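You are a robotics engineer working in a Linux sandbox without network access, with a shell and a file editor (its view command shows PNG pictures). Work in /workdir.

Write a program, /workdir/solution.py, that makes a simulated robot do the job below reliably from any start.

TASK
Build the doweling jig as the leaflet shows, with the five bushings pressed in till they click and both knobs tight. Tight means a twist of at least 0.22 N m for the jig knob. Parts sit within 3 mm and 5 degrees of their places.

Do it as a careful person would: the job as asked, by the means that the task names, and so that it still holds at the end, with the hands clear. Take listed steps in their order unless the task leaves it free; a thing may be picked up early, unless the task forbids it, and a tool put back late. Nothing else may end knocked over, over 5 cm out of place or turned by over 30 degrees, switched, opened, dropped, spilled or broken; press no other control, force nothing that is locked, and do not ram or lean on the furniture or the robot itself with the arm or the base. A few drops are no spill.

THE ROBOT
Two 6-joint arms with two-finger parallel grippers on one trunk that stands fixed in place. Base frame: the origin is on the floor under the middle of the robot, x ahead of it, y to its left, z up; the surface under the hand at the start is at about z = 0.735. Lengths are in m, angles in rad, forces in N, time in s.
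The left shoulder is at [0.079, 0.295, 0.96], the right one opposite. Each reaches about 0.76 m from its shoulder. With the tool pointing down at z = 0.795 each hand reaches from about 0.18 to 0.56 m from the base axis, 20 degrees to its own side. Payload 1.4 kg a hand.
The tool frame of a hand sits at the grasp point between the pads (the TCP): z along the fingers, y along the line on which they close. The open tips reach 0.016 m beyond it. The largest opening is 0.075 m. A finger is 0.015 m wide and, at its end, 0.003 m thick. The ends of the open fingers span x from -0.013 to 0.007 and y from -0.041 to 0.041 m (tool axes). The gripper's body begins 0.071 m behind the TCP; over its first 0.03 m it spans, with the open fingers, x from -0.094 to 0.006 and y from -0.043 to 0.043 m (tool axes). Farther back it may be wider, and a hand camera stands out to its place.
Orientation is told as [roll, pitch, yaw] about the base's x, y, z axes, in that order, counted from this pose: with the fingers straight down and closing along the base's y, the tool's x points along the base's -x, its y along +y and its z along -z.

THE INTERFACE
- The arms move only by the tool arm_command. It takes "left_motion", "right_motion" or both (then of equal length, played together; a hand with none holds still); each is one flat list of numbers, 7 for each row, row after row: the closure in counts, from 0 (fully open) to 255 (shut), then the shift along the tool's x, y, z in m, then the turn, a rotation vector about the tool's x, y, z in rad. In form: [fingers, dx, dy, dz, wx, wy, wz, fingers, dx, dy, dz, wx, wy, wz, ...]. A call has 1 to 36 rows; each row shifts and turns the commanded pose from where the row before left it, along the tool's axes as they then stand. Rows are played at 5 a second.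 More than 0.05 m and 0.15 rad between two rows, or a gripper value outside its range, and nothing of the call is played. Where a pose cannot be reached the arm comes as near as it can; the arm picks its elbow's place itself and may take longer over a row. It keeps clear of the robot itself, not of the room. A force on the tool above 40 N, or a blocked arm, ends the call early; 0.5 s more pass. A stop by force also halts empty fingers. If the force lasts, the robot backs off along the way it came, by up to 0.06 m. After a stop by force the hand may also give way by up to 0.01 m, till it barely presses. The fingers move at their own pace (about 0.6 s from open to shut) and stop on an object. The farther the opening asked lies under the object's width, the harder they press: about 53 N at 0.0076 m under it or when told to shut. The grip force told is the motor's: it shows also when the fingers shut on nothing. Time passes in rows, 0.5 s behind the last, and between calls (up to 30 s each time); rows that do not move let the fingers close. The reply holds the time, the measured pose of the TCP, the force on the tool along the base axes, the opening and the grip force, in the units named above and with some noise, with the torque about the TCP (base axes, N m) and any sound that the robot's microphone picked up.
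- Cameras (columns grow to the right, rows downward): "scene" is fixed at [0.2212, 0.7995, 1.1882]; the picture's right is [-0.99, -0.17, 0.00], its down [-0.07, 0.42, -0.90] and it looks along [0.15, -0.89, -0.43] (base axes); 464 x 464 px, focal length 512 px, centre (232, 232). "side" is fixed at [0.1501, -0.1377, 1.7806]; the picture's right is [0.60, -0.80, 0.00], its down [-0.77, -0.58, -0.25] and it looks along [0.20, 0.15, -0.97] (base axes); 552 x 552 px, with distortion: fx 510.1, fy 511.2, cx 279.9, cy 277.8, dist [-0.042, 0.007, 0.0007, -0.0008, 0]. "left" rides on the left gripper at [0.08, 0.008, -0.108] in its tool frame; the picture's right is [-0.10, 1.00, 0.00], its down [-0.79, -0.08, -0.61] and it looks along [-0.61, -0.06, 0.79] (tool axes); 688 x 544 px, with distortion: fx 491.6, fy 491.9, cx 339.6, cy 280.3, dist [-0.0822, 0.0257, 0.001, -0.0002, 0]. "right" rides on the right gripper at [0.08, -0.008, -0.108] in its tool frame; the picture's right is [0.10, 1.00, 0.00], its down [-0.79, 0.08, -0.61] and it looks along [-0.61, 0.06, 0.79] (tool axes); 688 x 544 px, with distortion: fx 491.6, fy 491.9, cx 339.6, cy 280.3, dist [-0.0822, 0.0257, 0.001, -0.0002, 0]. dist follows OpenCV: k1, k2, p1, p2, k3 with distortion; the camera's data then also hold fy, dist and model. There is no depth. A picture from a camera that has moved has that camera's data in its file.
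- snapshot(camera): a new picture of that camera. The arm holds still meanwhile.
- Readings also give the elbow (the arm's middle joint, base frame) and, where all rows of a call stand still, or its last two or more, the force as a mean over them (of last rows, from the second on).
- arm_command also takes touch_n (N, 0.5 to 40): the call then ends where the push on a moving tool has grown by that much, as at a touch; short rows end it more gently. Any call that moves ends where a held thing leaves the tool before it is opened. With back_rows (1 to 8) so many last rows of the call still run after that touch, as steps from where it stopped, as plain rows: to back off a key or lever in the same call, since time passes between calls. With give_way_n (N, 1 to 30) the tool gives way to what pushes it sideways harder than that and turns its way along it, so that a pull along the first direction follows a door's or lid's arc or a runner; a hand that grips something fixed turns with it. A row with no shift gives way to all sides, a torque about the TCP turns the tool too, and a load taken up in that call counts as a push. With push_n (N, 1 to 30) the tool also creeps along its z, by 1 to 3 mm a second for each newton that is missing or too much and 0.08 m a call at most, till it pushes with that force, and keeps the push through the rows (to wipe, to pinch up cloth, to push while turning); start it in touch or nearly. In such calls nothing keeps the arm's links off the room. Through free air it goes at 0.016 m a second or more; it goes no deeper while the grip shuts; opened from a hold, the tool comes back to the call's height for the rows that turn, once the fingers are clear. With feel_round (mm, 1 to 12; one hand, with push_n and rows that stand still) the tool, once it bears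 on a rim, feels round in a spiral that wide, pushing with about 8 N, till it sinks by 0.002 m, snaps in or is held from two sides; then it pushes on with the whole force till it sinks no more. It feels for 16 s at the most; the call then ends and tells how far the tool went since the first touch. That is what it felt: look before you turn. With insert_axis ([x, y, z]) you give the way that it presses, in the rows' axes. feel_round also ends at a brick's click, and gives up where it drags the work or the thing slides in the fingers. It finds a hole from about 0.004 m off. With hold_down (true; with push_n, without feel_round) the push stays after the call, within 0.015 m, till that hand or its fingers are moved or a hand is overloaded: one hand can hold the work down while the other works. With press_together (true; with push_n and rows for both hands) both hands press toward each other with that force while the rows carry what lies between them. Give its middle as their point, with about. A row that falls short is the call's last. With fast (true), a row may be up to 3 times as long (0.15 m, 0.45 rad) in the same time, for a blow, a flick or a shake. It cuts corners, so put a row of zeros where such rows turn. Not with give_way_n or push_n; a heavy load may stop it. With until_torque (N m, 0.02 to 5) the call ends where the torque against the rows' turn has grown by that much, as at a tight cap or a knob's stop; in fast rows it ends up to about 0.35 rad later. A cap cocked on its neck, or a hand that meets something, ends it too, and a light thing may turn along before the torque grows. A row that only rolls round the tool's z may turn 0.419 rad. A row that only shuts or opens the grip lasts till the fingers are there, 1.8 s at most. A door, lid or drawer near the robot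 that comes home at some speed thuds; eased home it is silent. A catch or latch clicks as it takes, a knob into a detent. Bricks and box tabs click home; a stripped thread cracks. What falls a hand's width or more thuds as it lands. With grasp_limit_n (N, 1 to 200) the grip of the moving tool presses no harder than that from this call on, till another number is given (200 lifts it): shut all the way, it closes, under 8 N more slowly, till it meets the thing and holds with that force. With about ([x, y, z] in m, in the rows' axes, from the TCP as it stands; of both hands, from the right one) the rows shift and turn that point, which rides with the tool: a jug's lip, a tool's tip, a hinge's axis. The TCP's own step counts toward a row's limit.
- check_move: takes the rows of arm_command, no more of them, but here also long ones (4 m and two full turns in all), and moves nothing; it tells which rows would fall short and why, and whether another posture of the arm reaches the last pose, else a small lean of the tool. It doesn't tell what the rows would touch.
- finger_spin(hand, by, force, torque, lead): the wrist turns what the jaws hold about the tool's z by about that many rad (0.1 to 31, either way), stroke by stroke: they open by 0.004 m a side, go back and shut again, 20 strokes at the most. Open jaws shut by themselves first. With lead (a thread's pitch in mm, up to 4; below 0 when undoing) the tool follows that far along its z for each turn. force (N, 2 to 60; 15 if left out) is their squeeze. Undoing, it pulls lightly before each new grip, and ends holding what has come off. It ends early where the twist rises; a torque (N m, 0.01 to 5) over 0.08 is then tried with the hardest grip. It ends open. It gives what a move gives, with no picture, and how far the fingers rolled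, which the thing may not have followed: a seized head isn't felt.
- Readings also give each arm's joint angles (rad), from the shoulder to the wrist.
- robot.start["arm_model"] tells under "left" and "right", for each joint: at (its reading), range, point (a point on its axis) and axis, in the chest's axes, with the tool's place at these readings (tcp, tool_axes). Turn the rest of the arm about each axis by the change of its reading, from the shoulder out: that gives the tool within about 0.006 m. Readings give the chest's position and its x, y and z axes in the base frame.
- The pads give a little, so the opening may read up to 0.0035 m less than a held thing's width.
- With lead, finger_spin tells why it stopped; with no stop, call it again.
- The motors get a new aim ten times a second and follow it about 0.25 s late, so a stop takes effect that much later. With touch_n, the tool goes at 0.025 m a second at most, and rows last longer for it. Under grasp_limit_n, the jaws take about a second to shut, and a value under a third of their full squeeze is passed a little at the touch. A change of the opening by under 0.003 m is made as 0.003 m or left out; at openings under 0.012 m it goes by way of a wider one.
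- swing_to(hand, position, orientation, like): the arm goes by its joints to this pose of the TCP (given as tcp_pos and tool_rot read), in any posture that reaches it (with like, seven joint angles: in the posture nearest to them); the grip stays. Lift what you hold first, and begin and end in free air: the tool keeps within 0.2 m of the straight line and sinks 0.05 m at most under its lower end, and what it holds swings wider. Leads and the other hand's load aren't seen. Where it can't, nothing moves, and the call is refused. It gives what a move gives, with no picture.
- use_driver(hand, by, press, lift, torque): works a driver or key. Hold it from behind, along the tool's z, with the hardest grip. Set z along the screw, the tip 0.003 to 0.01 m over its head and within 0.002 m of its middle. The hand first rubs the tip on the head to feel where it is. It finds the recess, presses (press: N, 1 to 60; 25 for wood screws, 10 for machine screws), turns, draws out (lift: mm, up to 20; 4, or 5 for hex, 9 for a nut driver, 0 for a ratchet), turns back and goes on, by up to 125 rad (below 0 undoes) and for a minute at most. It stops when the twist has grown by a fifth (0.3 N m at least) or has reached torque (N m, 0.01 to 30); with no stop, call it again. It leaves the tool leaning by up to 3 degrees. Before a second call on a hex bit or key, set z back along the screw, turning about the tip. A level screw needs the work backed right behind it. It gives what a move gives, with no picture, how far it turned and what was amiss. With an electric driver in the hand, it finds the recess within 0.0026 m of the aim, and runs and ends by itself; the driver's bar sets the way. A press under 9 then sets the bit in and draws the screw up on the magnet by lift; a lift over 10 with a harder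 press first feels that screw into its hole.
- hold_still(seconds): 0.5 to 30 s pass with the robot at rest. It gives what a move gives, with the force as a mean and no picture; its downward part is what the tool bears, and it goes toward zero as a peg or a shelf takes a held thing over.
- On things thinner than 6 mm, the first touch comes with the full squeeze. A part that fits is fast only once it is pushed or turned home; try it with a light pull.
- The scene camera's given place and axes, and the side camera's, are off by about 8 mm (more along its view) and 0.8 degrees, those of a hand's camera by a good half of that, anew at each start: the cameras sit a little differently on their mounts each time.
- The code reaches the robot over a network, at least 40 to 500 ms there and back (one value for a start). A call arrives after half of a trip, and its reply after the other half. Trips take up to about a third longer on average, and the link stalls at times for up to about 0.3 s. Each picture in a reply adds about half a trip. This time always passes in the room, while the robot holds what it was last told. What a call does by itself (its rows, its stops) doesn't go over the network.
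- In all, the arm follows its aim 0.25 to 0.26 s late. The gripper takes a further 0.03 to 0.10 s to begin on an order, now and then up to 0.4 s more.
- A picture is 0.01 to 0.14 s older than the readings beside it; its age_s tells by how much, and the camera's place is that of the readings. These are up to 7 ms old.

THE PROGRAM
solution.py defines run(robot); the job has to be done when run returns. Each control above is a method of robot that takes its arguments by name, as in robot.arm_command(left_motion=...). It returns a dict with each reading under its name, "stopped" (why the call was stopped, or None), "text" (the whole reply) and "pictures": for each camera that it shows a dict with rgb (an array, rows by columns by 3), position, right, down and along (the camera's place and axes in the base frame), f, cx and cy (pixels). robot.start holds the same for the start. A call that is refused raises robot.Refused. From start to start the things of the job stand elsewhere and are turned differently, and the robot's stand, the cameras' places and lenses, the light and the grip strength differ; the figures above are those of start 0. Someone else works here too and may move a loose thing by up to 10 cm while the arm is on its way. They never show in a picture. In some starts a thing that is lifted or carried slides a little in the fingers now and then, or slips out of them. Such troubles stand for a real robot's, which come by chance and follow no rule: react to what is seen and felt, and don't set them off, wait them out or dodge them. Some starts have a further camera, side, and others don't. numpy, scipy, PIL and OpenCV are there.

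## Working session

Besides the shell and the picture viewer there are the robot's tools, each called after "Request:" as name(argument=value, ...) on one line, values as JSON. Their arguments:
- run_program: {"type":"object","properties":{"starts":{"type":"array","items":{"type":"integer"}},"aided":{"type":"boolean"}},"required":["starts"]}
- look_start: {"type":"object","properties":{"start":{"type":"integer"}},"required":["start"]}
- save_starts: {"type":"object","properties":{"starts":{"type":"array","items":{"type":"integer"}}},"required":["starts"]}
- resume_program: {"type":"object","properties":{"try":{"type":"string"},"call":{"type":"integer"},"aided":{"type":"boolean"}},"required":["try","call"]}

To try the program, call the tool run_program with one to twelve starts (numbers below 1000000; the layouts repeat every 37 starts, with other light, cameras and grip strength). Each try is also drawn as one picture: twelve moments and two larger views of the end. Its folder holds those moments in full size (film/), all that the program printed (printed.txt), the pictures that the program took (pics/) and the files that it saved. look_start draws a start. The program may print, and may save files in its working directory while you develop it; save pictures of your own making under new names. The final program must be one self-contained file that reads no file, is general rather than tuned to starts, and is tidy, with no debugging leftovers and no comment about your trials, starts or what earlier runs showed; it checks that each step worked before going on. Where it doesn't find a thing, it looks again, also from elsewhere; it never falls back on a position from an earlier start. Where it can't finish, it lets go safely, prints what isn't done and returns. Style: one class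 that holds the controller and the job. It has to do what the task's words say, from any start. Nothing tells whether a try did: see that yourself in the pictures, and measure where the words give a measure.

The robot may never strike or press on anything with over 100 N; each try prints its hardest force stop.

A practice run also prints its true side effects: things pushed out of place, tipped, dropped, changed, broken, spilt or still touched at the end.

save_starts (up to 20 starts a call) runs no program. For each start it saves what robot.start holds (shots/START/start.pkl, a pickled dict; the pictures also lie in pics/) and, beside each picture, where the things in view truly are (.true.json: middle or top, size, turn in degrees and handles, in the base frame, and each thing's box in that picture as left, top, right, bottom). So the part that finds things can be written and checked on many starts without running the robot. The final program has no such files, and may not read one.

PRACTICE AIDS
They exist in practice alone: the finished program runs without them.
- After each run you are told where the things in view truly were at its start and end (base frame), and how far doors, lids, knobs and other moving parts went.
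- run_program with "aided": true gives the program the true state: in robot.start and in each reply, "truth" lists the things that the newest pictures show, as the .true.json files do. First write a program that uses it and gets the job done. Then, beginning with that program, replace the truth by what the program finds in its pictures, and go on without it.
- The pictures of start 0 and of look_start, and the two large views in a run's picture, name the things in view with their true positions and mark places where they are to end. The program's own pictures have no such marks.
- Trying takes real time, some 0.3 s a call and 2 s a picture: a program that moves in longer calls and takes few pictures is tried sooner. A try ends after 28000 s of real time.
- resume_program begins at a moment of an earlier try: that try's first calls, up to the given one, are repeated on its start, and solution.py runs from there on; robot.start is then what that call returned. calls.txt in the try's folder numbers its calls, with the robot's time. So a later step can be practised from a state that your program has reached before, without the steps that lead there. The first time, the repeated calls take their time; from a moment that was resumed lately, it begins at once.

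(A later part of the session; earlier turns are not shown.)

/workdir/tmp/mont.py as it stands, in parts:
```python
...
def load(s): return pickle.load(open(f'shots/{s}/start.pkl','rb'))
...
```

```bash
cd /workdir; cat dev/d_image.py dev/e_class.py
```

```text
# ---------------------------------------------------------------- pictures

TONES = np.array([[0.3, 0.5, 0.2], [0.55, -0.55, 0.0], [0.25, 0.25, -0.5]], np.float32).T
TINTS = np.array([[0.3, 0.5, 0.2], [1, -1, 0], [0, 1, -1]]).T
FAINT_EDGE = 0.018


def develop(picture):
    """A view: the undistorted picture with its brightness and colour channels."""
    lens = np.array([[picture["f"], 0, picture["cx"]], [0, picture.get("fy", picture["f"]), picture["cy"]], [0, 0, 1]])
    rgb = cv2.undistort(np.ascontiguousarray(picture["rgb"]), lens, np.array(picture.get("dist", np.zeros(5)), float))
    tones = cv2.GaussianBlur(rgb.astype(np.float32) @ TONES, (0, 0), 0.8)
    return Record(rgb=rgb, tones=tones, focal=np.diag(lens)[:2], centre=lens[:2, 2], fields={},
                  free=np.ones(rgb.shape[:2], np.uint8))


def project(view, camera, points):
    seen = local(camera, points)
    return seen[..., :2] / np.maximum(seen[..., 2:], 1e-3) * view.focal + view.centre


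def sample(image, pixels, blend=cv2.INTER_LINEAR):
    """The image's values at the pixels (rows by columns by 2); zero outside of it."""
    return cv2.remap(image, pixels.astype(np.float32).clip(-1e4, 1e4), None, blend)


def edge_weight(strength):
    return strength**2 / (strength**2 + FAINT_EDGE**2)


def edge_field(view, blur):
    """Thin edges as vectors at twice the angle of their normal, spread by blur pixels."""
    if not view.fields:
        gain = 0.125 / (view.tones[..., :1] + 30)
        gx, gy = cv2.Sobel(view.tones, -1, 1, 0) * gain, cv2.Sobel(view.tones, -1, 0, 1) * gain
        field = np.dstack([(gx * gx - gy * gy).sum(2), 2 * (gx * gy).sum(2)])
        size, angle = np.linalg.norm(field, axis=2) + 1e-12, np.arctan2(field[..., 1], field[..., 0]) / 2
        grid, step = np.dstack(np.indices(size.shape)[::-1]), np.dstack([np.cos(angle), np.sin(angle)])
        crest = (size >= sample(size, grid + step)) & (size >= sample(size, grid - step))
        view.fields[0] = field * (crest * view.free * edge_weight(np.sqrt(size)) / size)[..., None]
    if blur not in view.fields:
        view.fields[blur] = cv2.GaussianBlur(view.fields[0], (0, 0), blur) * np.float32(2.5 * blur)
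    return view.fields[blur]


def field_score(view, blur, pixels, normals):
    """For each row of pixels: how well they lie on edges that have these normals."""
    found = sample(edge_field(view, blur), pixels)
    return (found[..., 0] @ (normals[:, 0]**2 - normals[:, 1]**2) + found[..., 1] @ (2 * normals.prod(1))) / len(normals)


def find_edges(view, pixels, normals, reach):
    """For each pixel: how far along its normal the best edge within reach lies, and that edge's weight."""
    steps = np.arange(-reach - 1, reach + 1.1, 0.5)
    across = pixels[:, None] + steps[:, None] * normals[:, None]
    profile = sum(sample(view.tones, across + k * (normals[:, ::-1] * (-1, 1))[:, None]) for k in (-1.3, 0, 1.3)) / 3
    slope = np.linalg.norm(profile[:, 2:] - profile[:, :-2], axis=2)
    before, middle, after, steps = slope[:, :-2], slope[:, 1:-1], slope[:, 2:], steps[2:-2]
    weight = edge_weight(middle / (profile[:, 2:-2, 0] + 30)) * ((middle >= before) & (middle > after))
    best = np.arange(len(pixels)), (weight * middle**0.3 * np.exp(-0.5 * (steps / reach)**2)).argmax(1)
    bend = np.minimum(before[best] - 2 * middle[best] + after[best], -1e-6)
    return steps[best[1]] + np.clip(0.25 * (before[best] - after[best]) / bend, -0.3, 0.3), weight[best]


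def pixel_motion(view, camera, points):
    """How the pixels of points in the base frame move (n x 2 x 6) with a motion (v, w) of these points."""
    seen = local(camera, points)
    slope = np.concatenate([np.tile(np.eye(2), (len(seen), 1, 1)), -(seen[:, :2] / seen[:, 2:])[..., None]], 2)
    slope = slope * (view.focal / seen[:, 2:])[..., None] @ camera[:3, :3].T
    return np.concatenate([slope, np.cross(points[:, None], slope)], 2)


def trace(view, camera, frame, points, tangents):
    """Edge points of a frame: their places in the base frame, their pixels and their normals in the picture."""
    points = place(frame, points)
    pixels = project(view, camera, points)
    along = project(view, camera, points + 1e-5 * tangents @ frame[:3, :3].T) - pixels
    return points, pixels, along[:, ::-1] * (-1, 1) / (np.linalg.norm(along, axis=1, keepdims=True) + 1e-15)


def in_view(view, pixels):
    return sample(view.free, pixels[None], cv2.INTER_NEAREST)[0] > 0


def paint_out(free, pixels, rim):
    hull = cv2.convexHull(pixels.clip(-5000, 5000).round().astype(np.int32))
    cv2.fillConvexPoly(free, hull, 0)
    cv2.polylines(free, [hull], True, 0, rim)


def best_shift(view, pixels, normals, modes, random):
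    """Anneals the amounts of the modes (n x 2 x k, pixels for one sigma each) that best lay the points on edges."""
    size = np.sqrt((modes**2).sum(1).mean(0)) + 1e-9
    blur = max([1] + [b for b in (2, 4, 8) if b < 0.5 * size.max()])
    tries, spread = np.zeros((1, len(size))), np.full(len(size), 1.3)
    while True:
        for count in 1200, 400:
            parents = tries[random.integers(len(tries), size=count)]
            tries = np.vstack([tries, parents + spread * random.standard_normal(parents.shape)])
            score = field_score(view, blur, pixels + np.einsum("nik,tk->tni", modes, tries, optimize=True), normals)
            tries = tries[np.argsort(0.004 * (tries**2).sum(1) - score)[:30]]
            spread = np.minimum(0.7 * blur / size, 0.7)
        if blur == 1:
            return tries[0]
        blur //= 2


# A map of the bench from above, in cells of 2.5 mm.
CELL = 2.5 * MM
BENCH = np.dstack(np.meshgrid(np.arange(0.11, 0.86, CELL), np.arange(-0.74, 0.48, CELL), indexing="ij"))


def bench_at(height):
    return np.dstack([BENCH, np.full(BENCH.shape[:2], TABLE + height)])


def footprint_peaks(values, known, size, yaws, count):
    """The best places (score, x, y, yaw) for a rectangle that is high in the map and low all around."""
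    half = int((np.hypot(*size) / 2 + 0.022) / CELL)
    cells = np.dstack(np.mgrid[-half:half + 1, -half:half + 1]) * CELL
    best, best_yaw = np.full(values.shape, -9.0), np.zeros(values.shape)
    for yaw in yaws:
        gap = (abs(cells @ rot_z(yaw)[:2, :2]) - np.array(size) / 2).max(2)
        inner, outer = gap < 0, (gap > 0.007) & (gap < 0.02)
        kernel = (inner / inner.sum() - outer / outer.sum()).astype(np.float32)
        score = cv2.filter2D(((values - 0.3) * known).astype(np.float32), -1, kernel, borderType=cv2.BORDER_CONSTANT)
        best, best_yaw = np.maximum(best, score), np.where(score > best, yaw, best_yaw)
    peaks = np.argwhere(best >= cv2.dilate(best, np.ones((9, 9))))
    return sorted(((best[i, j], *BENCH[i, j], best_yaw[i, j]) for i, j in peaks if best[i, j] > 0.1), reverse=True)[:count]


def new_part(kind, frame=None, parent=None):
    """A thing on the bench. Its frame counts from its parent: the base frame (None), a hand or the bed."""
    return Record(identity=object(), kind=kind, shape=SHAPES.get(kind), frame=frame, parent=parent, slot=None)


def on_bench(shift, turn):
    """The spread of a pose that is free only along the bench."""
    return np.array([shift, shift, 0.4 * MM, 0.1 * DEG, 0.1 * DEG, turn])


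class JigBuilder:
    """The controller and the job."""

    def __init__(self, robot):
        self.robot, self.reading = robot, robot.start
        self.random = np.random.default_rng(0)
        self.parts = []
        self.calibration = {hand: CALIBRATION_MEAN.copy() for hand in HANDS}
        self.slots = dict(zip(HANDS, np.arange(2 * TRUNK.stop).reshape(2, -1)))
        self.doubt = np.diag(np.tile(CALIBRATION_SPREAD**2, 2)) + np.tile(np.diag(SHARED_SPREAD**2), (2, 2))
        self.play_taken_at = {hand: self.joints(hand) for hand in HANDS}
        self.bed, self.bed_seen = self.add(new_part("bed", pose((0, 0, TABLE))), on_bench(0.1, 0.5)), False
        self.mount = {}
        for hand in HANDS:
            picture = robot.start["pictures"][hand]
            axes = Rotation.from_matrix(np.c_[picture["right"], picture["down"], picture["along"]]).as_matrix()
            self.mount[hand] = inverse(self.read_tool(hand)) @ pose(picture["position"], axes)

    # ------------------------------------------------------------ what is believed

    def read_tool(self, hand):
        roll, pitch, yaw = self.reading[hand + "_tool_rot"]
        return pose(self.reading[hand + "_tcp_pos"], rot_z(yaw) @ rot_y(pitch) @ rot_x(roll) @ DOWN)

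    def joints(self, hand):
        return solve_joints(hand, self.read_tool(hand))

    def trunk(self, hand):
        return twisted(CHEST, self.calibration[hand][TRUNK]) @ inverse(CHEST)

    def true_chain(self, hand, joints):
        return chain(hand, joints + error_basis(hand, joints) @ self.calibration[hand], self.trunk(hand))

    def joints_for(self, hand, tool):
        """The joint readings at which the tool truly has this pose."""
        joints = solve_joints(hand, inverse(self.trunk(hand)) @ tool)
        return joints - error_basis(hand, joints) @ self.calibration[hand]

    def tool(self, hand):
        """Where the tool truly is, as far as it is known."""
        return self.true_chain(hand, self.joints(hand))[0]

    def camera_on(self, hand):
        return twisted(self.mount[hand], self.calibration[hand][MOUNT])

    def camera(self, view):
        return self.true_chain(view.hand, view.joints)[0] @ self.camera_on(view.hand)

    def origin(self, part, view=None):
        """The frame that the part's own counts from."""
        if part.parent is None:
            return np.eye(4)
        if part.parent is self.bed:
            return self.bed.frame
        return self.true_chain(view.hand, view.joints)[0] if view and view.hand == part.parent else self.tool(part.parent)

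    def where(self, part, view=None):
        return self.origin(part, view) @ part.frame

    def add(self, part, spread):
        part.slot = len(self.doubt) + np.arange(6)
        self.doubt = np.pad(self.doubt, (0, 6))
        self.parts.append(part)
        self.forget(part, spread)
        return part

    def forget(self, part, spread):
        """Starts the part's pose anew, with this spread of its shifts and turns."""
        self.doubt[part.slot] = self.doubt[:, part.slot] = 0
        self.loosen(part, spread)

    def loosen(self, part, spread):
        self.doubt[part.slot, part.slot] += np.square(spread)

    def renew_play(self, hand, joints):
        """The farther the joints have gone, the less their last play says about the present one."""
        kept = 0.8 * np.exp(-abs(joints - self.play_taken_at[hand]).max() / 0.15)
        slot = self.slots[hand][PLAY]
        self.play_taken_at[hand] = joints
        self.calibration[hand][PLAY] *= kept
        self.doubt[slot] *= kept
        self.doubt[:, slot] *= kept
        self.doubt[slot, slot] += (1 - kept**2) * JOINT_PLAY**2

    def influence(self, view, part):
        """How the part moves (v, w) before the camera with each unknown."""
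        hand, slot = view.hand, self.slots[view.hand]
        tool, points, directions = self.true_chain(hand, view.joints)
        out = np.zeros((6, len(self.doubt)))
        if part.parent != hand:
            out[:, slot] = -np.c_[np.cross(points, directions), directions].T @ error_basis(hand, view.joints)
            out[:, slot[TRUNK]] = -screws(CHEST[:3, 3], np.eye(3))
        out[:, slot[MOUNT]] = -screws(place(tool, self.camera_on(hand)[:3, 3]), tool[:3, :3])
        if part.slot is not None:
            out[:, part.slot] = screws(self.where(part, view)[:3, 3], self.origin(part, view)[:3, :3])
        if part.parent is self.bed:
            out[:, self.bed.slot] = screws(self.bed.frame[:3, 3], np.eye(3))
        return out

    def belief(self):
        return dict(self.calibration), [part.frame for part in self.parts]

    def believe(self, belief, change):
        for hand in HANDS:
            self.calibration[hand] = belief[0][hand] + change[self.slots[hand]]
        for part, frame in zip(self.parts, belief[1]):
            part.frame = twisted(frame, change[part.slot])

    # ------------------------------------------------------------ seeing

    def make_view(self, hand, picture):
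        view = develop(picture)
        view.hand, view.joints, view.width = hand, self.joints(hand), self.reading[hand + "_gripper_width"]
        return view

    def mask_gripper(self, view, fingers=True):
        camera = self.camera_on(view.hand)
        view.free[:], view.fields = 0, {}
        view.free[6:-6, 6:-6] = 1
        body = np.array([[x, y, z] for x, z in ((8, -52), (8, -95), (-70, -66)) for y in (-90, 90)]) * MM
        for corners in [body] + [finger_corners(view.width, side) for side in (-1, 1) if fingers]:
            paint_out(view.free, project(view, camera, corners), 9)

    def visible_edges(self, view, part):
        """The part's edge points and tangents that nothing known hides, in its own frame."""
        if part.kind == "fingers":
            return finger_edges(view.width)
        camera, frame = self.camera(view), self.where(part, view)
        eye = camera[:3, 3]
        step = max(norm(eye - frame[:3, 3]), 0.15) / (60 if part.kind in ("bed", "bar", "fence", "holder") else 130)
        points, tangents = outline(part.shape, local(frame, eye), step)
        spots = place(frame, points)
        shown = in_view(view, project(view, camera, spots))
        shown[shown] = ~crossed(part.shape, points[shown], local(frame, eye)) & ~self.hidden(spots[shown], eye, view, part)
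        return points[shown], tangents[shown]

    def hidden(self, spots, eye, view, but=None):
        """Which of the spots lie behind the robot's plinth or a known thing."""
        behind = crossed(PLINTH, spots, eye, 3 * MM)
        if len(spots):
            middle = spots.mean(0)
            sight, size = eye - middle, np.linalg.norm(spots - middle, axis=1).max()
            for other in self.parts:
                there = self.where(other, view)
                away = there[:3, 3] - middle
                away -= sight * np.clip(away @ sight / (sight @ sight), 0, 1)
                if other is not but and away @ away < (size + RADIUS[other.kind])**2:
                    behind |= crossed(other.shape, local(there, spots), local(there, eye))
        return behind

    def sight(self, view, part, needed=0.4):
        """Fits the part to the picture's edges and, if enough of them are there, takes in what that tells
        of the part and of the arm. Returns the share of its edges that were found."""
        before, change = self.belief(), np.zeros(len(self.doubt))
        edges = self.visible_edges(view, part)
        if len(edges[0]) < 15:
            return 0.0
        camera, influence = self.camera(view), self.influence(view, part)
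        spots, pixels, normals = trace(view, camera, self.where(part, view), *edges)
        motion = pixel_motion(view, camera, spots)
        whiten = np.linalg.cholesky(np.einsum("nik,nil->kl", motion, motion) / len(spots) + 1e-6 * np.eye(6)).T
        sizes, shapes = np.linalg.eigh(whiten @ influence @ self.doubt @ influence.T @ whiten.T)
        if sizes[-1] > 1:
            shapes, sizes = shapes[:, sizes > 0.1], np.sqrt(sizes[sizes > 0.1])
            amounts = best_shift(view, pixels, normals, motion @ np.linalg.solve(whiten, shapes * sizes), self.random)
            change = self.doubt @ influence.T @ whiten.T @ shapes @ (amounts / sizes)
        for reach in 4, 3, 3, 2, 2:
            self.believe(before, change)
            if reach != 2:
                edges = self.visible_edges(view, part)
            if len(edges[0]) < 15:
                share = 0.0
                break
            camera, influence = self.camera(view), self.influence(view, part)
            spots, pixels, normals = trace(view, camera, self.where(part, view), *edges)
            offset, weight = find_edges(view, pixels, normals, reach)
            share = float((weight * np.exp(-0.5 * (offset / 1.2)**2)).mean())
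            weight = weight / (1 + (3 * offset / reach)**2) * 4 * min(1, 40 / len(offset))
            slope = np.einsum("ni,nik->nk", normals, pixel_motion(view, camera, spots))
            firmness, lever = slope.T @ (slope * weight[:, None]), self.doubt @ influence.T
            gain = lever @ np.linalg.inv(np.eye(6) + firmness @ influence @ lever)
            change = gain @ (slope.T @ (weight * offset) + firmness @ influence @ change)
        self.believe(before, change * (share >= needed))
        if share >= needed:
            self.doubt -= gain @ firmness @ lever.T
            self.doubt = (self.doubt + self.doubt.T) / 2
        return share

    def nudge(self, view, part, frame):
        """Takes in that the view shows the part roughly at this frame."""
        now, lever = self.where(part, view), self.doubt @ self.influence(view, part).T
        basis = screws(now[:3, 3], np.eye(3))
        rough = basis @ np.diag(np.repeat([6 * MM, 3 * DEG], 3)**2) @ basis.T
        gain = lever @ np.linalg.inv(self.influence(view, part) @ lever + rough)
        self.believe(self.belief(), gain @ basis @ twist_between(now, frame))
        self.doubt = self.doubt - gain @ lever.T

    def take_in(self, view):
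        """Readies a new view; open fingers in it tell how the camera sits."""
        self.renew_play(view.hand, view.joints)
        if view.width > OPEN - 2 * MM and self.doubt[self.slots[view.hand][6], self.slots[view.hand][6]] > (0.3 * MM)**2:
            self.mask_gripper(view, fingers=False)
            self.sight(view, new_part("fingers", np.eye(4), view.hand))
        self.mask_gripper(view)
```

```bash
cd /workdir; cat dev/f_find.py dev/g_move.py dev/z_dev.py dev/x_survey.py mk.sh dev/lab.py dev/shapefit.py tmp/t8.py tmp/t10.py
```

```text
    # ------------------------------------------------------------ finding things

    def bench_map(self, views, height, but=()):
        """Seen from above: how warm in colour, how pale and how rich in edges the bench is at this height, and
        where that is known. Things already found are left out."""
        points = bench_at(height)
        total = np.zeros((*points.shape[:2], 4), np.float32)
        for view in views:
            camera = self.camera(view)
            free = view.free.copy()
            for part in self.parts:
                corners = place(self.where(part, view), outline(part.shape[:1], UP, 0.01)[0])
                if part not in but and local(camera, corners)[:, 2].min() > 0.02:
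                    corners = np.vstack([corners, corners * (1, 1, 0) + TABLE * UP]) if part.parent is None else corners
                    paint_out(free, project(view, camera, corners), 7)
            pixels, away = project(view, camera, points), camera[:3, 3] - points
            distance = np.linalg.norm(away, axis=2)
            weight = sample(free, pixels, cv2.INTER_NEAREST) * (away[..., 2] > 0.5 * distance) * away[..., 2] / distance**3
            weight[weight > 0] *= ~crossed(PLINTH, points[weight > 0], camera[:3, 3], 5 * MM)
            if weight.any():
                colour = np.log(sample(cv2.blur(view.rgb, (3, 3)), pixels) + np.float32(10))
                warmth, light = colour[..., 0] - colour[..., 2], colour[..., 1]
                warmth -= np.percentile(warmth[weight > 0], 15)
                light -= np.median(light[(weight > 0) & (warmth < 0.04)])
                edges = sample(cv2.GaussianBlur(np.linalg.norm(edge_field(view, 0), axis=2)**2, (0, 0), 3), pixels)
                layers = np.dstack([(warmth - 0.07) / 0.08, (light - 0.18) / 0.1, 7 * edges, np.ones_like(light)])
                total += weight[..., None] * layers.clip(0, 1)
        warm, pale, edgy = (total[..., :3] / (total[..., 3:] + 1e-9)).transpose(2, 0, 1)
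        return Record(warm=warm, pale=pale, edgy=edgy, wood=np.maximum(warm, pale), known=total[..., 3] > 0)

    def find_bed(self, view):
        """Finds the bed, and which way round it lies, in a view whose own place may still be rough."""
        bench = self.bench_map([view], 0.02, but=self.parts)
        before, doubt, best = self.belief(), self.doubt, None
        for _, x, y, yaw in footprint_peaks(bench.wood, bench.known, (0.285, 0.115), np.arange(0, np.pi, 4 * DEG), 2):
            for turn in yaw, yaw + np.pi:
                if self.bed_seen and abs(wrap(turn - heading(self.bed.frame[:3, 0]))) > 1:
                    continue
                self.doubt, frame = doubt.copy(), pose((x, y, TABLE), rot_z(turn))
                self.bed.frame = self.bed.frame if self.bed_seen else frame
                self.nudge(view, self.bed, frame)
                share = self.sight(view, self.bed)
                if share > (best[0] if best else 0.5):
                    best = share, self.belief(), self.doubt
                self.believe(before, np.zeros(len(doubt)))
        self.doubt = best[2] if best else doubt
        if best:
            self.believe(best[1], np.zeros(len(doubt)))
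            self.bed_seen = True
        return best and best[0]

    def best_views(self, views, spot, count=3):
        """The views that show this spot of the bench best."""
        around = spot + 0.014 * np.array([[0, 0, 0], [1, 0, 0], [-1, 0, 0], [0, 1, 0], [0, -1, 0]])
        rated = []
        for view in views:
            camera = self.camera(view)
            eye = camera[:3, 3]
            shown = in_view(view, project(view, camera, around))
            shown[shown] = ~self.hidden(around[shown], eye, view)
            if shown.sum() >= 3:
                rated.append((shown.mean()**2 * (eye[2] - spot[2])**0.5 / norm(eye - spot)**1.5, len(rated), view))
        return [view for rating, _, view in sorted(rated, reverse=True)[:count] if rating > 0.45 * max(rated)[0]]

    def match(self, views, kind, frames, reach):
        """Of these frames, each shifted along the bench by up to reach, the one whose edges fit best: (score, frame)."""
        shifts = np.mgrid[-7:8, -7:8].reshape(2, -1).T * reach / 7
        best = 0.0, frames[0]
        for frame in frames:
            score, total = 0.0, 0.0
            for view in views:
                edges = self.visible_edges(view, new_part(kind, frame))
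                if len(edges[0]) >= 15:
                    camera = self.camera(view)
                    spots, pixels, normals = trace(view, camera, frame, *edges)
                    moved = pixels + np.einsum("nik,tk->tni", pixel_motion(view, camera, spots)[..., :2], shifts)
                    score += field_score(view, 1.5, moved, normals) * len(spots)
                    total += len(spots)
            if total and score.max() / (total + 20) > best[0]:
                best = score.max() / (total + 20), shifted(frame, np.r_[shifts[score.argmax()], 0])
        return best

    def tint(self, view, kind, frame):
        """The thing's colour against the bench around it: lightness, redness and yellowness, as logs of ratios."""
        camera = self.camera(view)
        rim = project(view, camera, place(frame, outline(SHAPES[kind], local(frame, camera[:3, 3]), 0.002)[0]))
        inside = np.ones_like(view.free)
        paint_out(inside, rim.mean(0) + 0.75 * (rim - rim.mean(0)), 1)
        near = cv2.distanceTransform(inside, cv2.DIST_L2, 3)
        own, ground = (np.log(view.rgb[mask & (view.free > 0)] + 8.0) @ TINTS for mask in (near == 0, (near > 12) & (near < 45)))
        if min(len(own), len(ground)) < 10:
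            return None
        ground = ground[ground[:, 1] + ground[:, 2] <= np.median(ground[:, 1] + ground[:, 2])]
        return np.median(own, 0) - np.median(ground, 0)

    # ------------------------------------------------------------ moving

    def call(self, control, **arguments):
        self.reading = getattr(self.robot, control)(**arguments)
        return self.reading["stopped"]

    def rows(self, hand, stops, step=0.045, straight=True):
        """Rows that lead the tool from where it is through these true poses, straight or by its joints."""
        here, joints, rows = self.read_tool(hand), self.joints(hand), []
        for stop in stops:
            aim = self.joints_for(hand, stop)
            start, whole = here, twist_between(here, chain(hand, aim)[0])
            count = int(max(norm(whole[:3]) / step, norm(whole[3:]) / (3.1 * step))) + 1
            while True:
                shares = np.arange(1, count + 1) / count
                way = [here] + [twisted(start, whole * s) if straight else chain(hand, joints + (aim - joints) * s)[0]
                                for s in shares]
                steps = np.array([twist_between(np.eye(4), inverse(a) @ b) for a, b in zip(way, way[1:])])
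                if (np.linalg.norm(steps.reshape(-1, 2, 3), axis=2) < (0.049, 0.148)).all():
                    break
                count += 1
            rows += steps.tolist()
            here, joints = way[-1], aim
        return rows

    def play(self, rows, rest=1, **options):
        """Plays rows ({hand: rows}) and a few still ones behind them. Returns why it stopped early, or None."""
        count = max(map(len, rows.values())) + rest
        for first in range(0, count, 36):
            motions = {hand + "_motion": [float(number) for row in (own + [[0] * 6] * count)[:count][first:first + 36]
                                          for number in (self.closure[hand], *row)] for hand, own in rows.items()}
            if self.call("arm_command", **motions, **options):
                return self.reading["stopped"]

    def look(self, hand):
        view = self.make_view(hand, self.robot.snapshot(camera=hand)["pictures"][hand])
        self.take_in(view)
        return view


# ==== development only ====
import pickle as _pk, time as _time, os as _os
np.set_printoptions(precision=2, suppress=True, linewidth=170)
class Spy:
    def __init__(s, robot):
        s.r=robot; s.start=robot.start; s.Refused=robot.Refused; s.n=0; s.f=open('log.pkl','wb'); s.put('start',{},robot.start); s.truth=robot.start.get('truth')
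    def put(s,name,kw,o):
        o=dict(o); o['pictures']={k:{a:b for a,b in p.items() if a!='rgb'} for k,p in o.get('pictures',{}).items()}
        _pk.dump((s.n,name,kw,o),s.f); s.f.flush()
    def __getattr__(s,name):
        def f(**kw):
            o=getattr(s.r,name)(**kw); s.n+=1; s.put(name,kw,o)
            if o.get('truth'): s.truth=o['truth']
            return o
        return f
SURVEY = {
    "left": ((0.35, 0.33, 1.01, -0.35, -1.3), (0.4, 0.31, 0.98, 0.15, -1.3), (0.36, 0.19, 1.03, -0.3, -1.3),
             (0.36, 0.09, 1.01, -0.15, -1.2), (0.46, 0.08, 0.97, -0.25, 0.1), (0.45, 0.16, 0.99, 0.3, 1.6)),
    "right": ((0.42, -0.39, 0.98, -0.25, 1.3), (0.44, -0.29, 0.98, -0.15, 1.4), (0.42, -0.16, 1.0, 0.25, -1.6),
              (0.46, -0.27, 0.97, -0.05, -1.6), (0.39, -0.41, 0.97, 0.05, -1.7), (0.39, -0.39, 0.99, 0.25, -1.9)),
}
def run(robot):
    J=JigBuilder(Spy(robot)); J.closure={h:0 for h in HANDS}
    for i in range(6):
        st=J.play({h:J.rows(h,[pose(c[:3],rot_z(c[4])@rot_y(c[3])@DOWN)],straight=False) for h in HANDS for c in [SURVEY[h][i]]},rest=2)
        e=max(norm(J.read_tool(h)[:3,3]-SURVEY[h][i][:3]) for h in HANDS)
        if st or e>0.015: print(i,st,e)
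        for h in HANDS: J.robot.snapshot(camera=h)
    print(J.reading['t'])
#!/bin/bash
# mk.sh [x_name]: core + dev helpers + experiment
cd /workdir; cat dev/[a-m]_*.py dev/z_dev.py dev/$1.py > solution.py; python3 -m py_compile solution.py
import sys,pickle,time,glob,os
D='/workdir/dev/'
FILES=sorted(glob.glob(D+'[a-m]_*.py'))
exec(compile(''.join(open(f).read() for f in FILES),'sol','exec'))
np.set_printoptions(precision=2,suppress=True,linewidth=170)
TRUTH=pickle.load(open('/workdir/tmp/T.pkl','rb'))
NAMES={'jig bed':'bed','jig fence':'fence','jig stop':'stop','guide bar':'bar','turned spacer':'spacer','thick jig washer':'washer','small drill bushing':'small bushing','medium drill bushing':'medium bushing','large drill bushing':'large bushing','jig knob':'knob','bushing holder':'holder'}
def fake(start): return JigBuilder(Record(start=start))
def load_view(J,l):
    h=l['hand']; J.reading=dict(J.reading); J.reading.update({h+'_tcp_pos':l['p'],h+'_tool_rot':l['rpy'],h+'_gripper_width':l['w']})
    return J.make_view(h,l['pic'])
def overlay(J,view,sc=1,parts=None,flip=True):
    im=cv2.resize(view.rgb,None,fx=sc,fy=sc,interpolation=cv2.INTER_CUBIC)[...,::-1].copy()
    for p in parts or (J.parts+[new_part('fingers',np.eye(4),view.hand)]*(view.width>0.07)):
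        e=J.visible_edges(view,p)
        if len(e[0])==0: continue
        for u in trace(view,J.camera(view),J.where(p,view),*e)[1]:
            cv2.circle(im,tuple(int(k) for k in np.round((u+0.5)*sc-0.5).clip(-9,1e4)),int(sc>2),(255,0,0),-1)
    return im[::-1,::-1].copy() if flip else im
def sheet(ims,cols,out='/workdir/tmp/m.png'):
    H=max(i.shape[0] for i in ims);W=max(i.shape[1] for i in ims)
    ims=[np.pad(i,((0,H-i.shape[0]),(0,W-i.shape[1]),(0,0))) for i in ims]
    while len(ims)%cols: ims.append(ims[0]*0)
    cv2.imwrite(out,np.vstack([np.hstack(ims[i:i+cols]) for i in range(0,len(ims),cols)]))
def load_log(run):
    out=[]; f=open(f'/workdir/runs/{run}/log.pkl','rb')
    files=sorted([g for g in glob.glob(f'/workdir/runs/{run}/pics/*.png') if g.endswith(('left.png','right.png'))],key=lambda g:(int(os.path.basename(g).split('_')[0]),g))
    while True:
        try: out.append(pickle.load(f))
        except EOFError: break
    shots=[e for e in out if e[1]=='snapshot' and e[2]['camera'] in HANDS]
    for e,g in zip(shots[::-1],files[::-1]): e[3]['pictures'][e[2]['camera']]['file']=g
    for h,g in zip(HANDS,files):
        if h in out[0][3]['pictures']: out[0][3]['pictures'][h]['file']=g
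    return out
def with_rgb(o):
    o=dict(o); o['pictures']={k:dict(p,rgb=cv2.imread(p['file'])[...,::-1].copy()) for k,p in o['pictures'].items() if 'file' in p}; return o
def survey_views(run,count=12):
    L=load_log(run); J=fake(with_rgb(L[0][3])); V=[]
    for n,name,kw,o in L[1:]:
        if name=='snapshot':
            h=kw['camera']; V.append(J.make_view(h,with_rgb(o)['pictures'][h]))
            if len(V)==count: break
        elif 'left_tcp_pos' in o: J.reading=o
    return J,V
def shapefit(obs,make,m,fixed=(),iters=(5,4,3,3,2,2),prior=(0.003,0.02),names=None,step=0.002):
    """obs: list of Record(view,camera,frame,others) ; frame refined per view; make(m)->shape"""
    m=np.array(m,float); n=len(m)
    for reach in iters:
        H=np.eye(n)*0.5; g=np.zeros(n); back=[]; res=[]
        for i in fixed: H[i,i]+=1e9
        for o in obs:
            eye=local(o.frame,o.camera[:3,3]); sh=make(m); P,T=outline(sh,eye,step)
            W,uv,nr=trace(o.view,o.camera,o.frame,P,T); ok=in_view(o.view,uv)&~crossed(sh,P,eye)
            for s2,f2 in o.others: ok&=~crossed(s2,local(f2,W),local(f2,o.camera[:3,3]))
            if ok.sum()<20: back.append(None); continue
            S=np.einsum('ni,nik->nk',nr,pixel_motion(o.view,o.camera,W)); Jm=np.zeros((len(P),n))
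            for k in range(n):
                for e in(1e-4,-1e-4):
                    P2=outline(make(m+np.eye(n)[k]*e),eye,step)[0]
                    if len(P2)==len(P): Jm[:,k]=(S[:,:3]*((P2-P)@o.frame[:3,:3].T)).sum(1)/e; break
            off,w=find_edges(o.view,uv,nr,reach); w=w*ok/(1+(3*off/reach)**2); res.append(np.median(abs(off[ok])))
            Jv=S@screws(o.frame[:3,3],np.eye(3)); pw=1/np.repeat(prior,3)**2
            if not hasattr(o,'f0'): o.f0=o.frame
            A=Jv.T@(Jv*w[:,None])+np.diag(pw); B=Jv.T@(Jm*w[:,None]); b=Jv.T@(w*off)-pw*twist_between(o.f0,o.frame); Ai=np.linalg.inv(A)
            H+=Jm.T@(Jm*w[:,None])-B.T@Ai@B; g+=Jm.T@(w*off)-B.T@Ai@b; back.append((Ai,B,b))
        d=np.linalg.solve(H,g); m+=d
        for o,k in zip(obs,back):
            if k: o.frame=twisted(o.frame,k[0]@(k[2]-k[1]@d))
    sd=np.sqrt(np.diag(np.linalg.inv(H)))
    print('res %.2f n=%d'%(np.median(res),len(res)),' '.join(f'{a}={b:.2f}({c:.2f})' for a,b,c in zip(names.split(),m,sd)))
    return m
def show(o,shape,centre,half=50,sc=4,step=0.0015):
    eye=local(o.frame,o.camera[:3,3]); P,T=outline(shape,eye,step); W,uv,nr=trace(o.view,o.camera,o.frame,P,T); uv=uv[~crossed(shape,P,eye)]
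    c=project(o.view,o.camera,place(o.frame,np.array(centre)*MM)).round().astype(int)
    im=cv2.getRectSubPix(o.view.rgb,(2*half+1,2*half+1),(float(np.clip(c[0],0,687)),float(np.clip(c[1],0,543))))[...,::-1]; im=cv2.resize(im,None,fx=sc,fy=sc,interpolation=cv2.INTER_CUBIC)
    for u in uv: cv2.circle(im,tuple(int(k) for k in np.round((u-c+half+0.5)*sc-0.5).clip(-9,1e4)),1,(255,0,0),-1)
    return im[::-1,::-1].copy()
def replay(run):
    L=pickle.load(open(f'runs/{run}/log.pkl','rb')); S=pickle.load(open('shots/6/start.pkl','rb'))
    S['pictures']={h:dict(S['pictures'][h],rgb=cv2.imread(f'runs/{run}/pics/000_{h}.png')[...,::-1]) for h in HANDS}
    J=fake(S)
    for h in HANDS: J.take_in(J.make_view(h,dict([l for l in L if l['hand']==h][0]['pic'],rgb=S['pictures'][h]['rgb'])))
    J.bed=J.add(new_part('bed',pose((0.382,-0.14,TABLE),rot_z(-96*DEG))),[.01,.01,.001,.001,.001,.05])
    return J,L
exec(open('/workdir/dev/lab.py').read())
rows=[]
for s in map(int,sys.argv[2:]):
    t0=time.time(); J,V=survey_views(f'007_start{s}')
    for v in V: J.take_in(v)
    for i in(1,6,3,4,5,0,2,7,8,9,10,11):
        v=V[i]; J.renew_play(v.hand,v.joints); (J.find_bed(v) or print('nobed',i)) if i in(1,6) else J.sight(v,J.bed,0.55)
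    T=[t for t in TRUTH[s] if t['name']=='jig bed'][0]; G=J.bed.frame@inverse(pose((*T['centre'][:2],TABLE),rot_z(T['yaw']*DEG)))
    tr=[(NAMES[t['name']],place(G,t['centre'])) for t in TRUTH[s] if t['name'] in NAMES]
    def label(p):
        d,k=min((norm(c[:2]-p[:2]),k) for k,c in tr); return (k if d<0.02 else '-'),d
    b=J.bench_map(V,0.012); out=[]
    for kind,size in(('bar',(0.262,0.04)),('holder',(0.126,0.086)),('fence',(0.172,0.026))):
        c=[]
        for sc,x,y,yaw in footprint_peaks(b.wood,b.known,size,np.arange(0,np.pi,4*DEG),4):
            vs=J.best_views(V,np.array([x,y,TABLE+0.02]))
            m,f=J.match(vs,kind,[pose((x,y,TABLE),rot_z(yaw+a*DEG)) for a in np.arange(-5,5.1,1.25)],0.009); c.append((m,sc,f,vs))
        c.sort(key=lambda k:-k[0]); m,sc,f,vs=c[0]; p=J.add(new_part(kind,f),on_bench(0.003,0.02)); sh=[J.sight(v,p,0.55) for v in V]
        out.append(f'{kind} {m:.2f}/{c[1][0]:.2f} {label(p.frame[:3,3])[1]/MM:.0f}mm {J.tint(vs[0],kind,p.frame)}')
    print(s,' | '.join(out),round(time.time()-t0,1))
    b=J.bench_map(V,0.008); pk=footprint_peaks(np.maximum(b.edgy,b.warm),b.known,(0.026,0.026),[0],60); found=0
    for rank,(sc,x,y,_) in enumerate(pk):
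        sp=np.array([x,y,TABLE+0.01]); vs=J.best_views(V,sp); lab,d=label(sp); r={}
        if not vs: continue
        for kind,fr in RESTS.items():
            m,f=J.match(vs,kind,[shifted(f,(x,y,0)) for f in fr],0.0085); t=[J.tint(v,kind,f) for v in vs]; t=[k for k in t if k is not None]
            r[kind]=(m,np.mean(t,0) if t else np.zeros(3),label(f[:3,3]))
        rows.append((s,rank,sc,x,y,lab,d,len(vs),r))
    print(len(pk),round(time.time()-t0,1))
pickle.dump(rows,open(sys.argv[1],'wb'))
exec(open('/workdir/dev/lab.py').read()); exec(open('/workdir/dev/shapefit.py').read())
ims=[]; OBS={}
for run in('005_start6','005_start43'):
    J,L=replay(run); J.forget(J.bed,on_bench(.02,.05)); V=[load_view(J,l) for l in L]
    for v in V[:26:2]+V[34:50:2]: J.take_in(v); J.sight(v,J.bed); v.fields={}
    G=J.bed.frame@inverse(pose((0.382,-0.14,TABLE),rot_z(-96.4*DEG)))
    for v in V: J.mask_gripper(v)
    for t in TRUTH[6]:
        k=NAMES.get(t['name'])
        if k in('small bushing','medium bushing'):
            c=place(G,t['centre']); vs=J.best_views(V,c,4)
            if not vs: continue
            m,f=J.match(vs[:1],k,[shifted(f,(*c[:2],0)) for f in RESTS[k]],0.006); print(k,round(m,2),t['yaw'],round(heading(f[:3,2])/DEG),[round(norm(J.camera(v)[:3,3]-c),2) for v in vs])
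            for v in vs[:3]:
                m,f2=J.match([v],k,[f],0.004)
                if m>0.15: OBS.setdefault(k,[]).append(Record(view=v,camera=J.camera(v),frame=f2,others=[],d=norm(J.camera(v)[:3,3]-c)))
            for v in V: v.fields={}
for k,ob in OBS.items():
    ob.sort(key=lambda o:o.d)
    for o in ob[:5]: ims+=[show(o,SHAPES[k],(0,0,-4),40,4)]
    for o in ob[:5]: ims+=[show(o,[ring(1,0),ring(1,0,facing=-1),drum(.1,0,.1)],(0,0,-4),40,4)]
sheet(ims,5)
```

View /workdir/start0/pics/000_side.png

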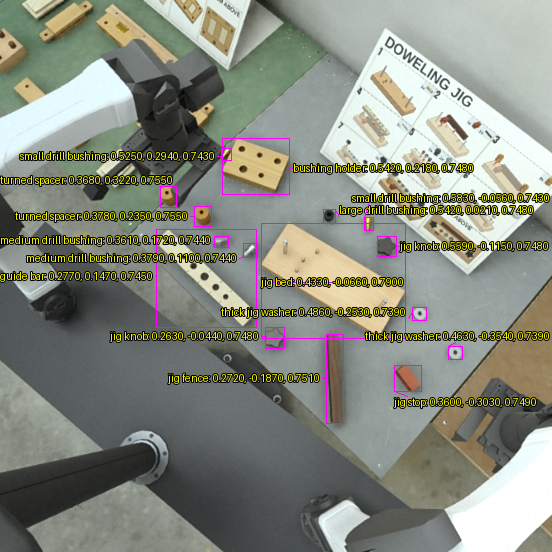

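```bash
cd /workdir; ls runs runs/007_start0 runs/007_start0/film; python3 -c "
import pickle,numpy as np
T=pickle.load(open('tmp/T.pkl','rb'))
print(len(T))
for t in T[0]: print({k:v for k,v in t.items() if k!='box'})
"
```

```text
runs:
003_start6
004_start6
005_start43
005_start6
006_start3
007_start0
007_start1
007_start13
007_start17
007_start20
007_start27
007_start29
007_start3
007_start30
007_start35
007_start36
007_start8

runs/007_start0:
calls.txt
film
film.png
log.pkl
pics
printed.txt
solution.py

runs/007_start0/film:
00_0s.png
01_0s.png
02_6s.png
03_6s.png
04_13s.png
05_13s.png
06_19s.png
07_19s.png
08_25s.png
09_25s.png
10_25s.png
11_25s.png
37
{'name': 'jig bed', 'centre': [0.433, -0.066, 0.79], 'size': [0.28, 0.11, 0.109], 'yaw': -85.0, 'tilt': 0, 'foot_top_z': [0.735, 0.844]}
{'name': 'jig fence', 'centre': [0.272, -0.187, 0.751], 'size': [0.17, 0.02, 0.032], 'yaw': -141.0, 'tilt': 0, 'foot_top_z': [0.735, 0.767]}
{'name': 'jig stop', 'centre': [0.36, -0.303, 0.749], 'size': [0.022, 0.048, 0.028], 'yaw': 163.0, 'tilt': 0, 'foot_top_z': [0.735, 0.763]}
{'name': 'guide bar', 'centre': [0.277, 0.147, 0.745], 'size': [0.26, 0.038, 0.02], 'yaw': -96.0, 'tilt': 0, 'foot_top_z': [0.735, 0.755]}
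{'name': 'turned spacer', 'centre': [0.378, 0.235, 0.755], 'size': [0.03, 0.03, 0.04], 'yaw': 60.0, 'tilt': 0, 'foot_top_z': [0.735, 0.775]}
{'name': 'thick jig washer', 'centre': [0.486, -0.253, 0.739], 'size': [0.026, 0.026, 0.008], 'yaw': -164.0, 'tilt': 0, 'foot_top_z': [0.735, 0.743]}
{'name': 'turned spacer', 'centre': [0.368, 0.322, 0.755], 'size': [0.03, 0.03, 0.04], 'yaw': -2.0, 'tilt': 0, 'foot_top_z': [0.735, 0.775]}
{'name': 'thick jig washer', 'centre': [0.463, -0.354, 0.739], 'size': [0.026, 0.026, 0.008], 'yaw': -36.0, 'tilt': 0, 'foot_top_z': [0.735, 0.743]}
{'name': 'small drill bushing', 'centre': [0.525, 0.294, 0.743], 'size': [0.017, 0.017, 0.027], 'yaw': 178.0, 'tilt': 79, 'foot_top_z': [0.732, 0.754]}
{'name': 'medium drill bushing', 'centre': [0.361, 0.172, 0.744], 'size': [0.02, 0.02, 0.027], 'yaw': -35.0, 'tilt': 79, 'foot_top_z': [0.732, 0.757]}
{'name': 'large drill bushing', 'centre': [0.542, 0.021, 0.748], 'size': [0.023, 0.023, 0.027], 'yaw': -114.0, 'tilt': 0, 'foot_top_z': [0.735, 0.762]}
{'name': 'medium drill bushing', 'centre': [0.379, 0.11, 0.744], 'size': [0.02, 0.02, 0.027], 'yaw': 168.0, 'tilt': 79, 'foot_top_z': [0.732, 0.757]}
{'name': 'small drill bushing', 'centre': [0.583, -0.056, 0.743], 'size': [0.017, 0.017, 0.027], 'yaw': -147.0, 'tilt': 79, 'foot_top_z': [0.732, 0.754]}
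{'name': 'jig knob', 'centre': [0.263, -0.044, 0.748], 'size': [0.04, 0.038, 0.026], 'yaw': 93.0, 'tilt': 0, 'foot_top_z': [0.735, 0.761]}
{'name': 'jig knob', 'centre': [0.559, -0.115, 0.748], 'size': [0.04, 0.038, 0.026], 'yaw': 19.0, 'tilt': 0, 'foot_top_z': [0.735, 0.761]}
{'name': 'bushing holder', 'centre': [0.542, 0.218, 0.748], 'size': [0.124, 0.084, 0.026], 'yaw': -74.0, 'tilt': 0, 'foot_top_z': [0.735, 0.761]}
```

```bash
cd /workdir; cat dev/e2.py; head -c 3500 runs/004_start6/printed.txt; echo; sed -n 1,12p runs/007_start0/calls.txt | cut -c1-250; python3 - <<'E'
import pickle
f=open('runs/007_start0/log.pkl','rb')
e=pickle.load(f); e=pickle.load(f); print(e[3].keys()); print(e[3]['text'])
E
```

```text
def run(robot):
    x=X(robot); rng=np.random.default_rng(1)
    T={}
    for t in robot.start['truth']: T.setdefault(t['name'],[]).append(t)
    bed=np.array(T['jig bed'][0]['centre']); bed[2]=0.76
    x.move('left',[0.22,0.48,0.98],[0,0,0.3],g=0)
    for h in('right','left'):
        n=0
        while n<(26 if h=='right' else 16):
            R=rpy2R([0,0,0]); yaw=rng.uniform(-1.3,1.3)+(0.4 if h=='right' else -0.7)
            R=Rz(yaw)@Ry(rng.uniform(-0.5,0.3))@Rx(rng.uniform(-0.3,0.3))@R0
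            d=rng.uniform(0.28,0.42)
            cam=R@np.array([0.08,0,-0.108]); a=R@np.array([-np.sin(0.45),0,np.cos(0.45)])
            p=bed-a*d-cam
            if p[2]<0.89 or p[0]>0.47 or p[0]<0.2 or margin(h,p,R)<0.08: continue
            x.move(h,p,R,g=240,hold=2); x.snap(h,'bed'); n+=1
        if h=='right':
            for name in ('jig knob','jig stop','thick jig washer','guide bar'):
                c=np.array(T[name][0]['centre'])
                for yaw,pitch in ((0,0.25),(0.5,-0.3)):
                    R=Rz(yaw)@Ry(pitch)@R0
                    x.move(h,[*x.cmd[h][0][:2],0.92]); x.move(h,[c[0],c[1],0.92],R,g=0); x.move(h,[c[0],c[1],0.80],R,hold=2); x.snap(h,name)
            x.move(h,[*x.cmd[h][0][:2],0.95]); x.move(h,[0.22,-0.48,0.98],[0,0,-0.3],g=0)
        else:
            for name,i in (('small drill bushing',1),('medium drill bushing',0),('medium drill bushing',1),('large drill bushing',0),('turned spacer',1),('bushing holder',0)):
                c=np.array(T[name][i]['centre'])
                for yaw,pitch in ((0,0.15),(-0.8,-0.4)):
                    R=Rz(yaw)@Ry(pitch)@R0
                    x.move(h,[*x.cmd[h][0][:2],0.92]); x.move(h,[c[0],c[1],0.92],R,g=0); x.move(h,[c[0],c[1],0.805],R,hold=2); x.snap(h,name)
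    x.save()
/workdir/runs/004_start6 ['.link', 'solution.py', 'printed.txt', 'pics'] ['Refused', 'start']
dict_keys(['stopped', 'text', 't', 'left_tcp_pos', 'left_tool_rot', 'left_force', 'left_torque', 'left_gripper_width', 'left_grasp_force', 'left_joint angles', 'left_elbow', 'right_tcp_pos', 'right_tool_rot', 'right_force', 'right_torque', 'right_gripper_width', 'right_grasp_force', 'right_joint angles', 'right_elbow', 'chest position', 'chest axes', 'truth', 'pictures', 'arm_model'])
[{'name': 'jig bed', 'centre': [0.382, -0.14, 0.79], 'size': [0.28, 0.11, 0.109], 'yaw': -96.0, 'tilt': 0, 'foot_top_z': [0.735, 0.844]}, {'name': 'jig fence', 'centre': [0.512, -0.124, 0.751], 'size': [0.17, 0.02, 0.032], 'yaw': -85.0, 'tilt': 0, 'foot_top_z': [0.735, 0.767]}, {'name': 'jig stop', 'centre': [0.448, -0.433, 0.749], 'size': [0.022, 0.048, 0.028], 'yaw': 121.0, 'tilt': 0, 'foot_top_z': [0.735, 0.763]}, {'name': 'guide bar', 'centre': [0.247, -0.149, 0.745], 'size': [0.26, 0.038, 0.02], 'yaw': -95.0, 'tilt': 0, 'foot_top_z': [0.735, 0.755]}, {'name': 'turned spacer', 'centre': [0.486, 0.013, 0.755], 'size': [0.03, 0.03, 0.04], 'yaw': -91.0, 'tilt': 0, 'foot_top_z': [0.735, 0.775]}, {'name': 'thick jig washer', 'centre': [0.179, -0.42, 0.739], 'size': [0.026, 0.026, 0.008], 'yaw': -55.0, 'tilt': 0, 'foot_top_z': [0.735, 0.743]}, {'name': 'turned spacer', 'centre': [0.335, 0.181, 0.755], 'size': [0.03, 0.03, 0.04], 'yaw': 52.0, 'tilt': 0, 'foot_top_z': [0.735, 0.775]}, {'name': 'thick jig washer', 'centre': [0.183, -0.295, 0.739], 'size': [0.026, 0.026, 0.008], 'yaw': -103.0, 'tilt': 0, 'foot_top_z': [0.735, 0.743]}, {'name': 'small drill bushing', 'centre': [0.543, 0.07, 0.743], 'size': [0.017, 0.017, 0.027], 'yaw': -41.0, 'tilt': 79, 'foot_top_z': [0.732, 0.754]}, {'name':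 'medium drill bushing', 'centre': [0.414, 0.223, 0.744], 'size': [0.02, 0.02, 0.027], 'yaw': 132.0, 'tilt': 79, 'foot_top_z': [0.732, 0.757]}, {'name': 'large drill bushing', 'centre': [0.328, 0.11, 0.748], 'size': [0.023, 0.023, 0.027], 'yaw': -45.0, 'tilt': 0, 'foot_top_z': [0.735, 0.762]}, {'name': 'medium drill bushing', 'centre': [0.26, 0.098, 0.744], 'size': [0.02, 0.02, 0.027], 'yaw': 79.0, 'tilt': 79, 'foot_top_z': [0.732, 0.757]}, {'name': 'small drill bushing', 'centre': [0.495, 0.189, 0.743], 'size': [0.017, 0.017, 0.027], 'yaw': 22.0, 'tilt': 79, 'foot_top_z': [0.732, 0.754]}, {'name': 'jig knob', 'centre': [0.367, -0.395, 0.748], 'size': [0.04, 0.038, 0.026], 'yaw': 87.0, 'tilt': 0, 'foot_top_z': [0.735, 0.761]}, {'name': 'jig knob', 'centre': [0.253, -0.408, 0.748], 'size': [0.04, 0.038, 0.026], 'yaw': -129.0, 'tilt': 0, 'foot_top_z': [0.735, 0.761]}, {'name': 'bushing holder', 'centre': [0.437, 0.112, 0.748], 'size': [0.124, 0.084, 0.026], 'yaw': -96.0, 'tilt': 0, 'foot_top_z': [0.735, 0.761]}]
t=2.3 right pos [ 0.3587 -0.1537  0.9587] err [-1.3 -3.7 -1.3] rerr [0.11 0.11 0.11] F [-1.5, -0.7, -0.9] T [-0.02, -0.04, 0.04] w 0.075 0.1 stop None pics []
t: 2.3
left_tcp_pos: [0.3098, 0.1273, 1.0038]
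left_tool_rot: [0.002, -0.007, -0.004]
left_force: [-0.2, -0.4, 0.4]
left_torque: [0.0, 0.01, -0.01]
left_gripper_width: 0.075
left_grasp_force: 0.0
left_joint angles: [0.534, 0.265, 0.0, 1.428, 1.443, 1.576, 0.532]
left_elbow: [0.1371, 0.2551, 1.2149]
right_tcp_pos: [0.3587, -0.1537, 0.9587]
right_tool_rot: [0.002, 0.002, 0.002]
right_force: [-1.5, -0.7, -0.9]
right_torque: [-0.02, -0.04, 0.04]
right_gripper_width: 0.075
right_grasp_force: 0.1
right_joint angles: [0.401, 0.3
1 3.1 s arm_command
2 3.4 s snapshot
3 3.9 s snapshot
4 6.0 s arm_command
5 6.3 s snapshot
6 6.8 s snapshot
7 12.6 s arm_command
8 12.9 s snapshot
9 13.3 s snapshot
10 15.3 s arm_command
11 15.6 s snapshot
12 16.1 s snapshot
dict_keys(['stopped', 'text', 't', 'left_tcp_pos', 'left_tool_rot', 'left_force', 'left_mean force', 'left_torque', 'left_gripper_width', 'left_grasp_force', 'left_joint angles', 'left_elbow', 'right_tcp_pos', 'right_tool_rot', 'right_force', 'right_mean force', 'right_torque', 'right_gripper_width', 'right_grasp_force', 'right_joint angles', 'right_elbow', "left joints allow a turn about the tool's z of", "right joints allow a turn about the tool's z of", 'chest position', 'chest axes', 'pictures'])
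t: 3.1
left_tcp_pos: [0.3507, 0.3301, 1.0103]
left_tool_rot: [0.003, -0.355, -1.3]
left_force: [1.1, 0.1, 0.2]
left_mean force: [0.95, -0.08, 0.1]
left_torque: [-0.02, -0.03, -0.01]
left_gripper_width: 0.0751
left_grasp_force: 0.1
left_joint angles: [-0.159, 0.061, 0.0, 1.623, 1.412, 1.22, -1.45]
left_elbow: [0.096, 0.306, 1.2242]
right_tcp_pos: [0.4199, -0.391, 0.983]
right_tool_rot: [-0.014, -0.253, 1.301]
right_force: [-0.7, -0.9, 0.2]
right_mean force: [-1.02, 0.29, -0.37]
right_torque: [0.0, -0.03, 0.01]
right_gripper_width: 0.0751
right_grasp_force: 0.1
right_joint angles: [-0.244, 0.372, 0.0, 1.347, 1.4, 1.318, -1.539]
right_elbow: [0.173, -0.328, 1.2061]
left joints allow a turn about the tool's z of: [0.524, -3.665]
right joints allow a turn about the tool's z of: [3.665, -0.349]
chest position: [-0.0001, -0.0, 0.9599]
chest axes: [[1.0, 0.0, 0.0], [0.0, 1.0, 0.0], [0.0, 0.0, 1.0]]
```

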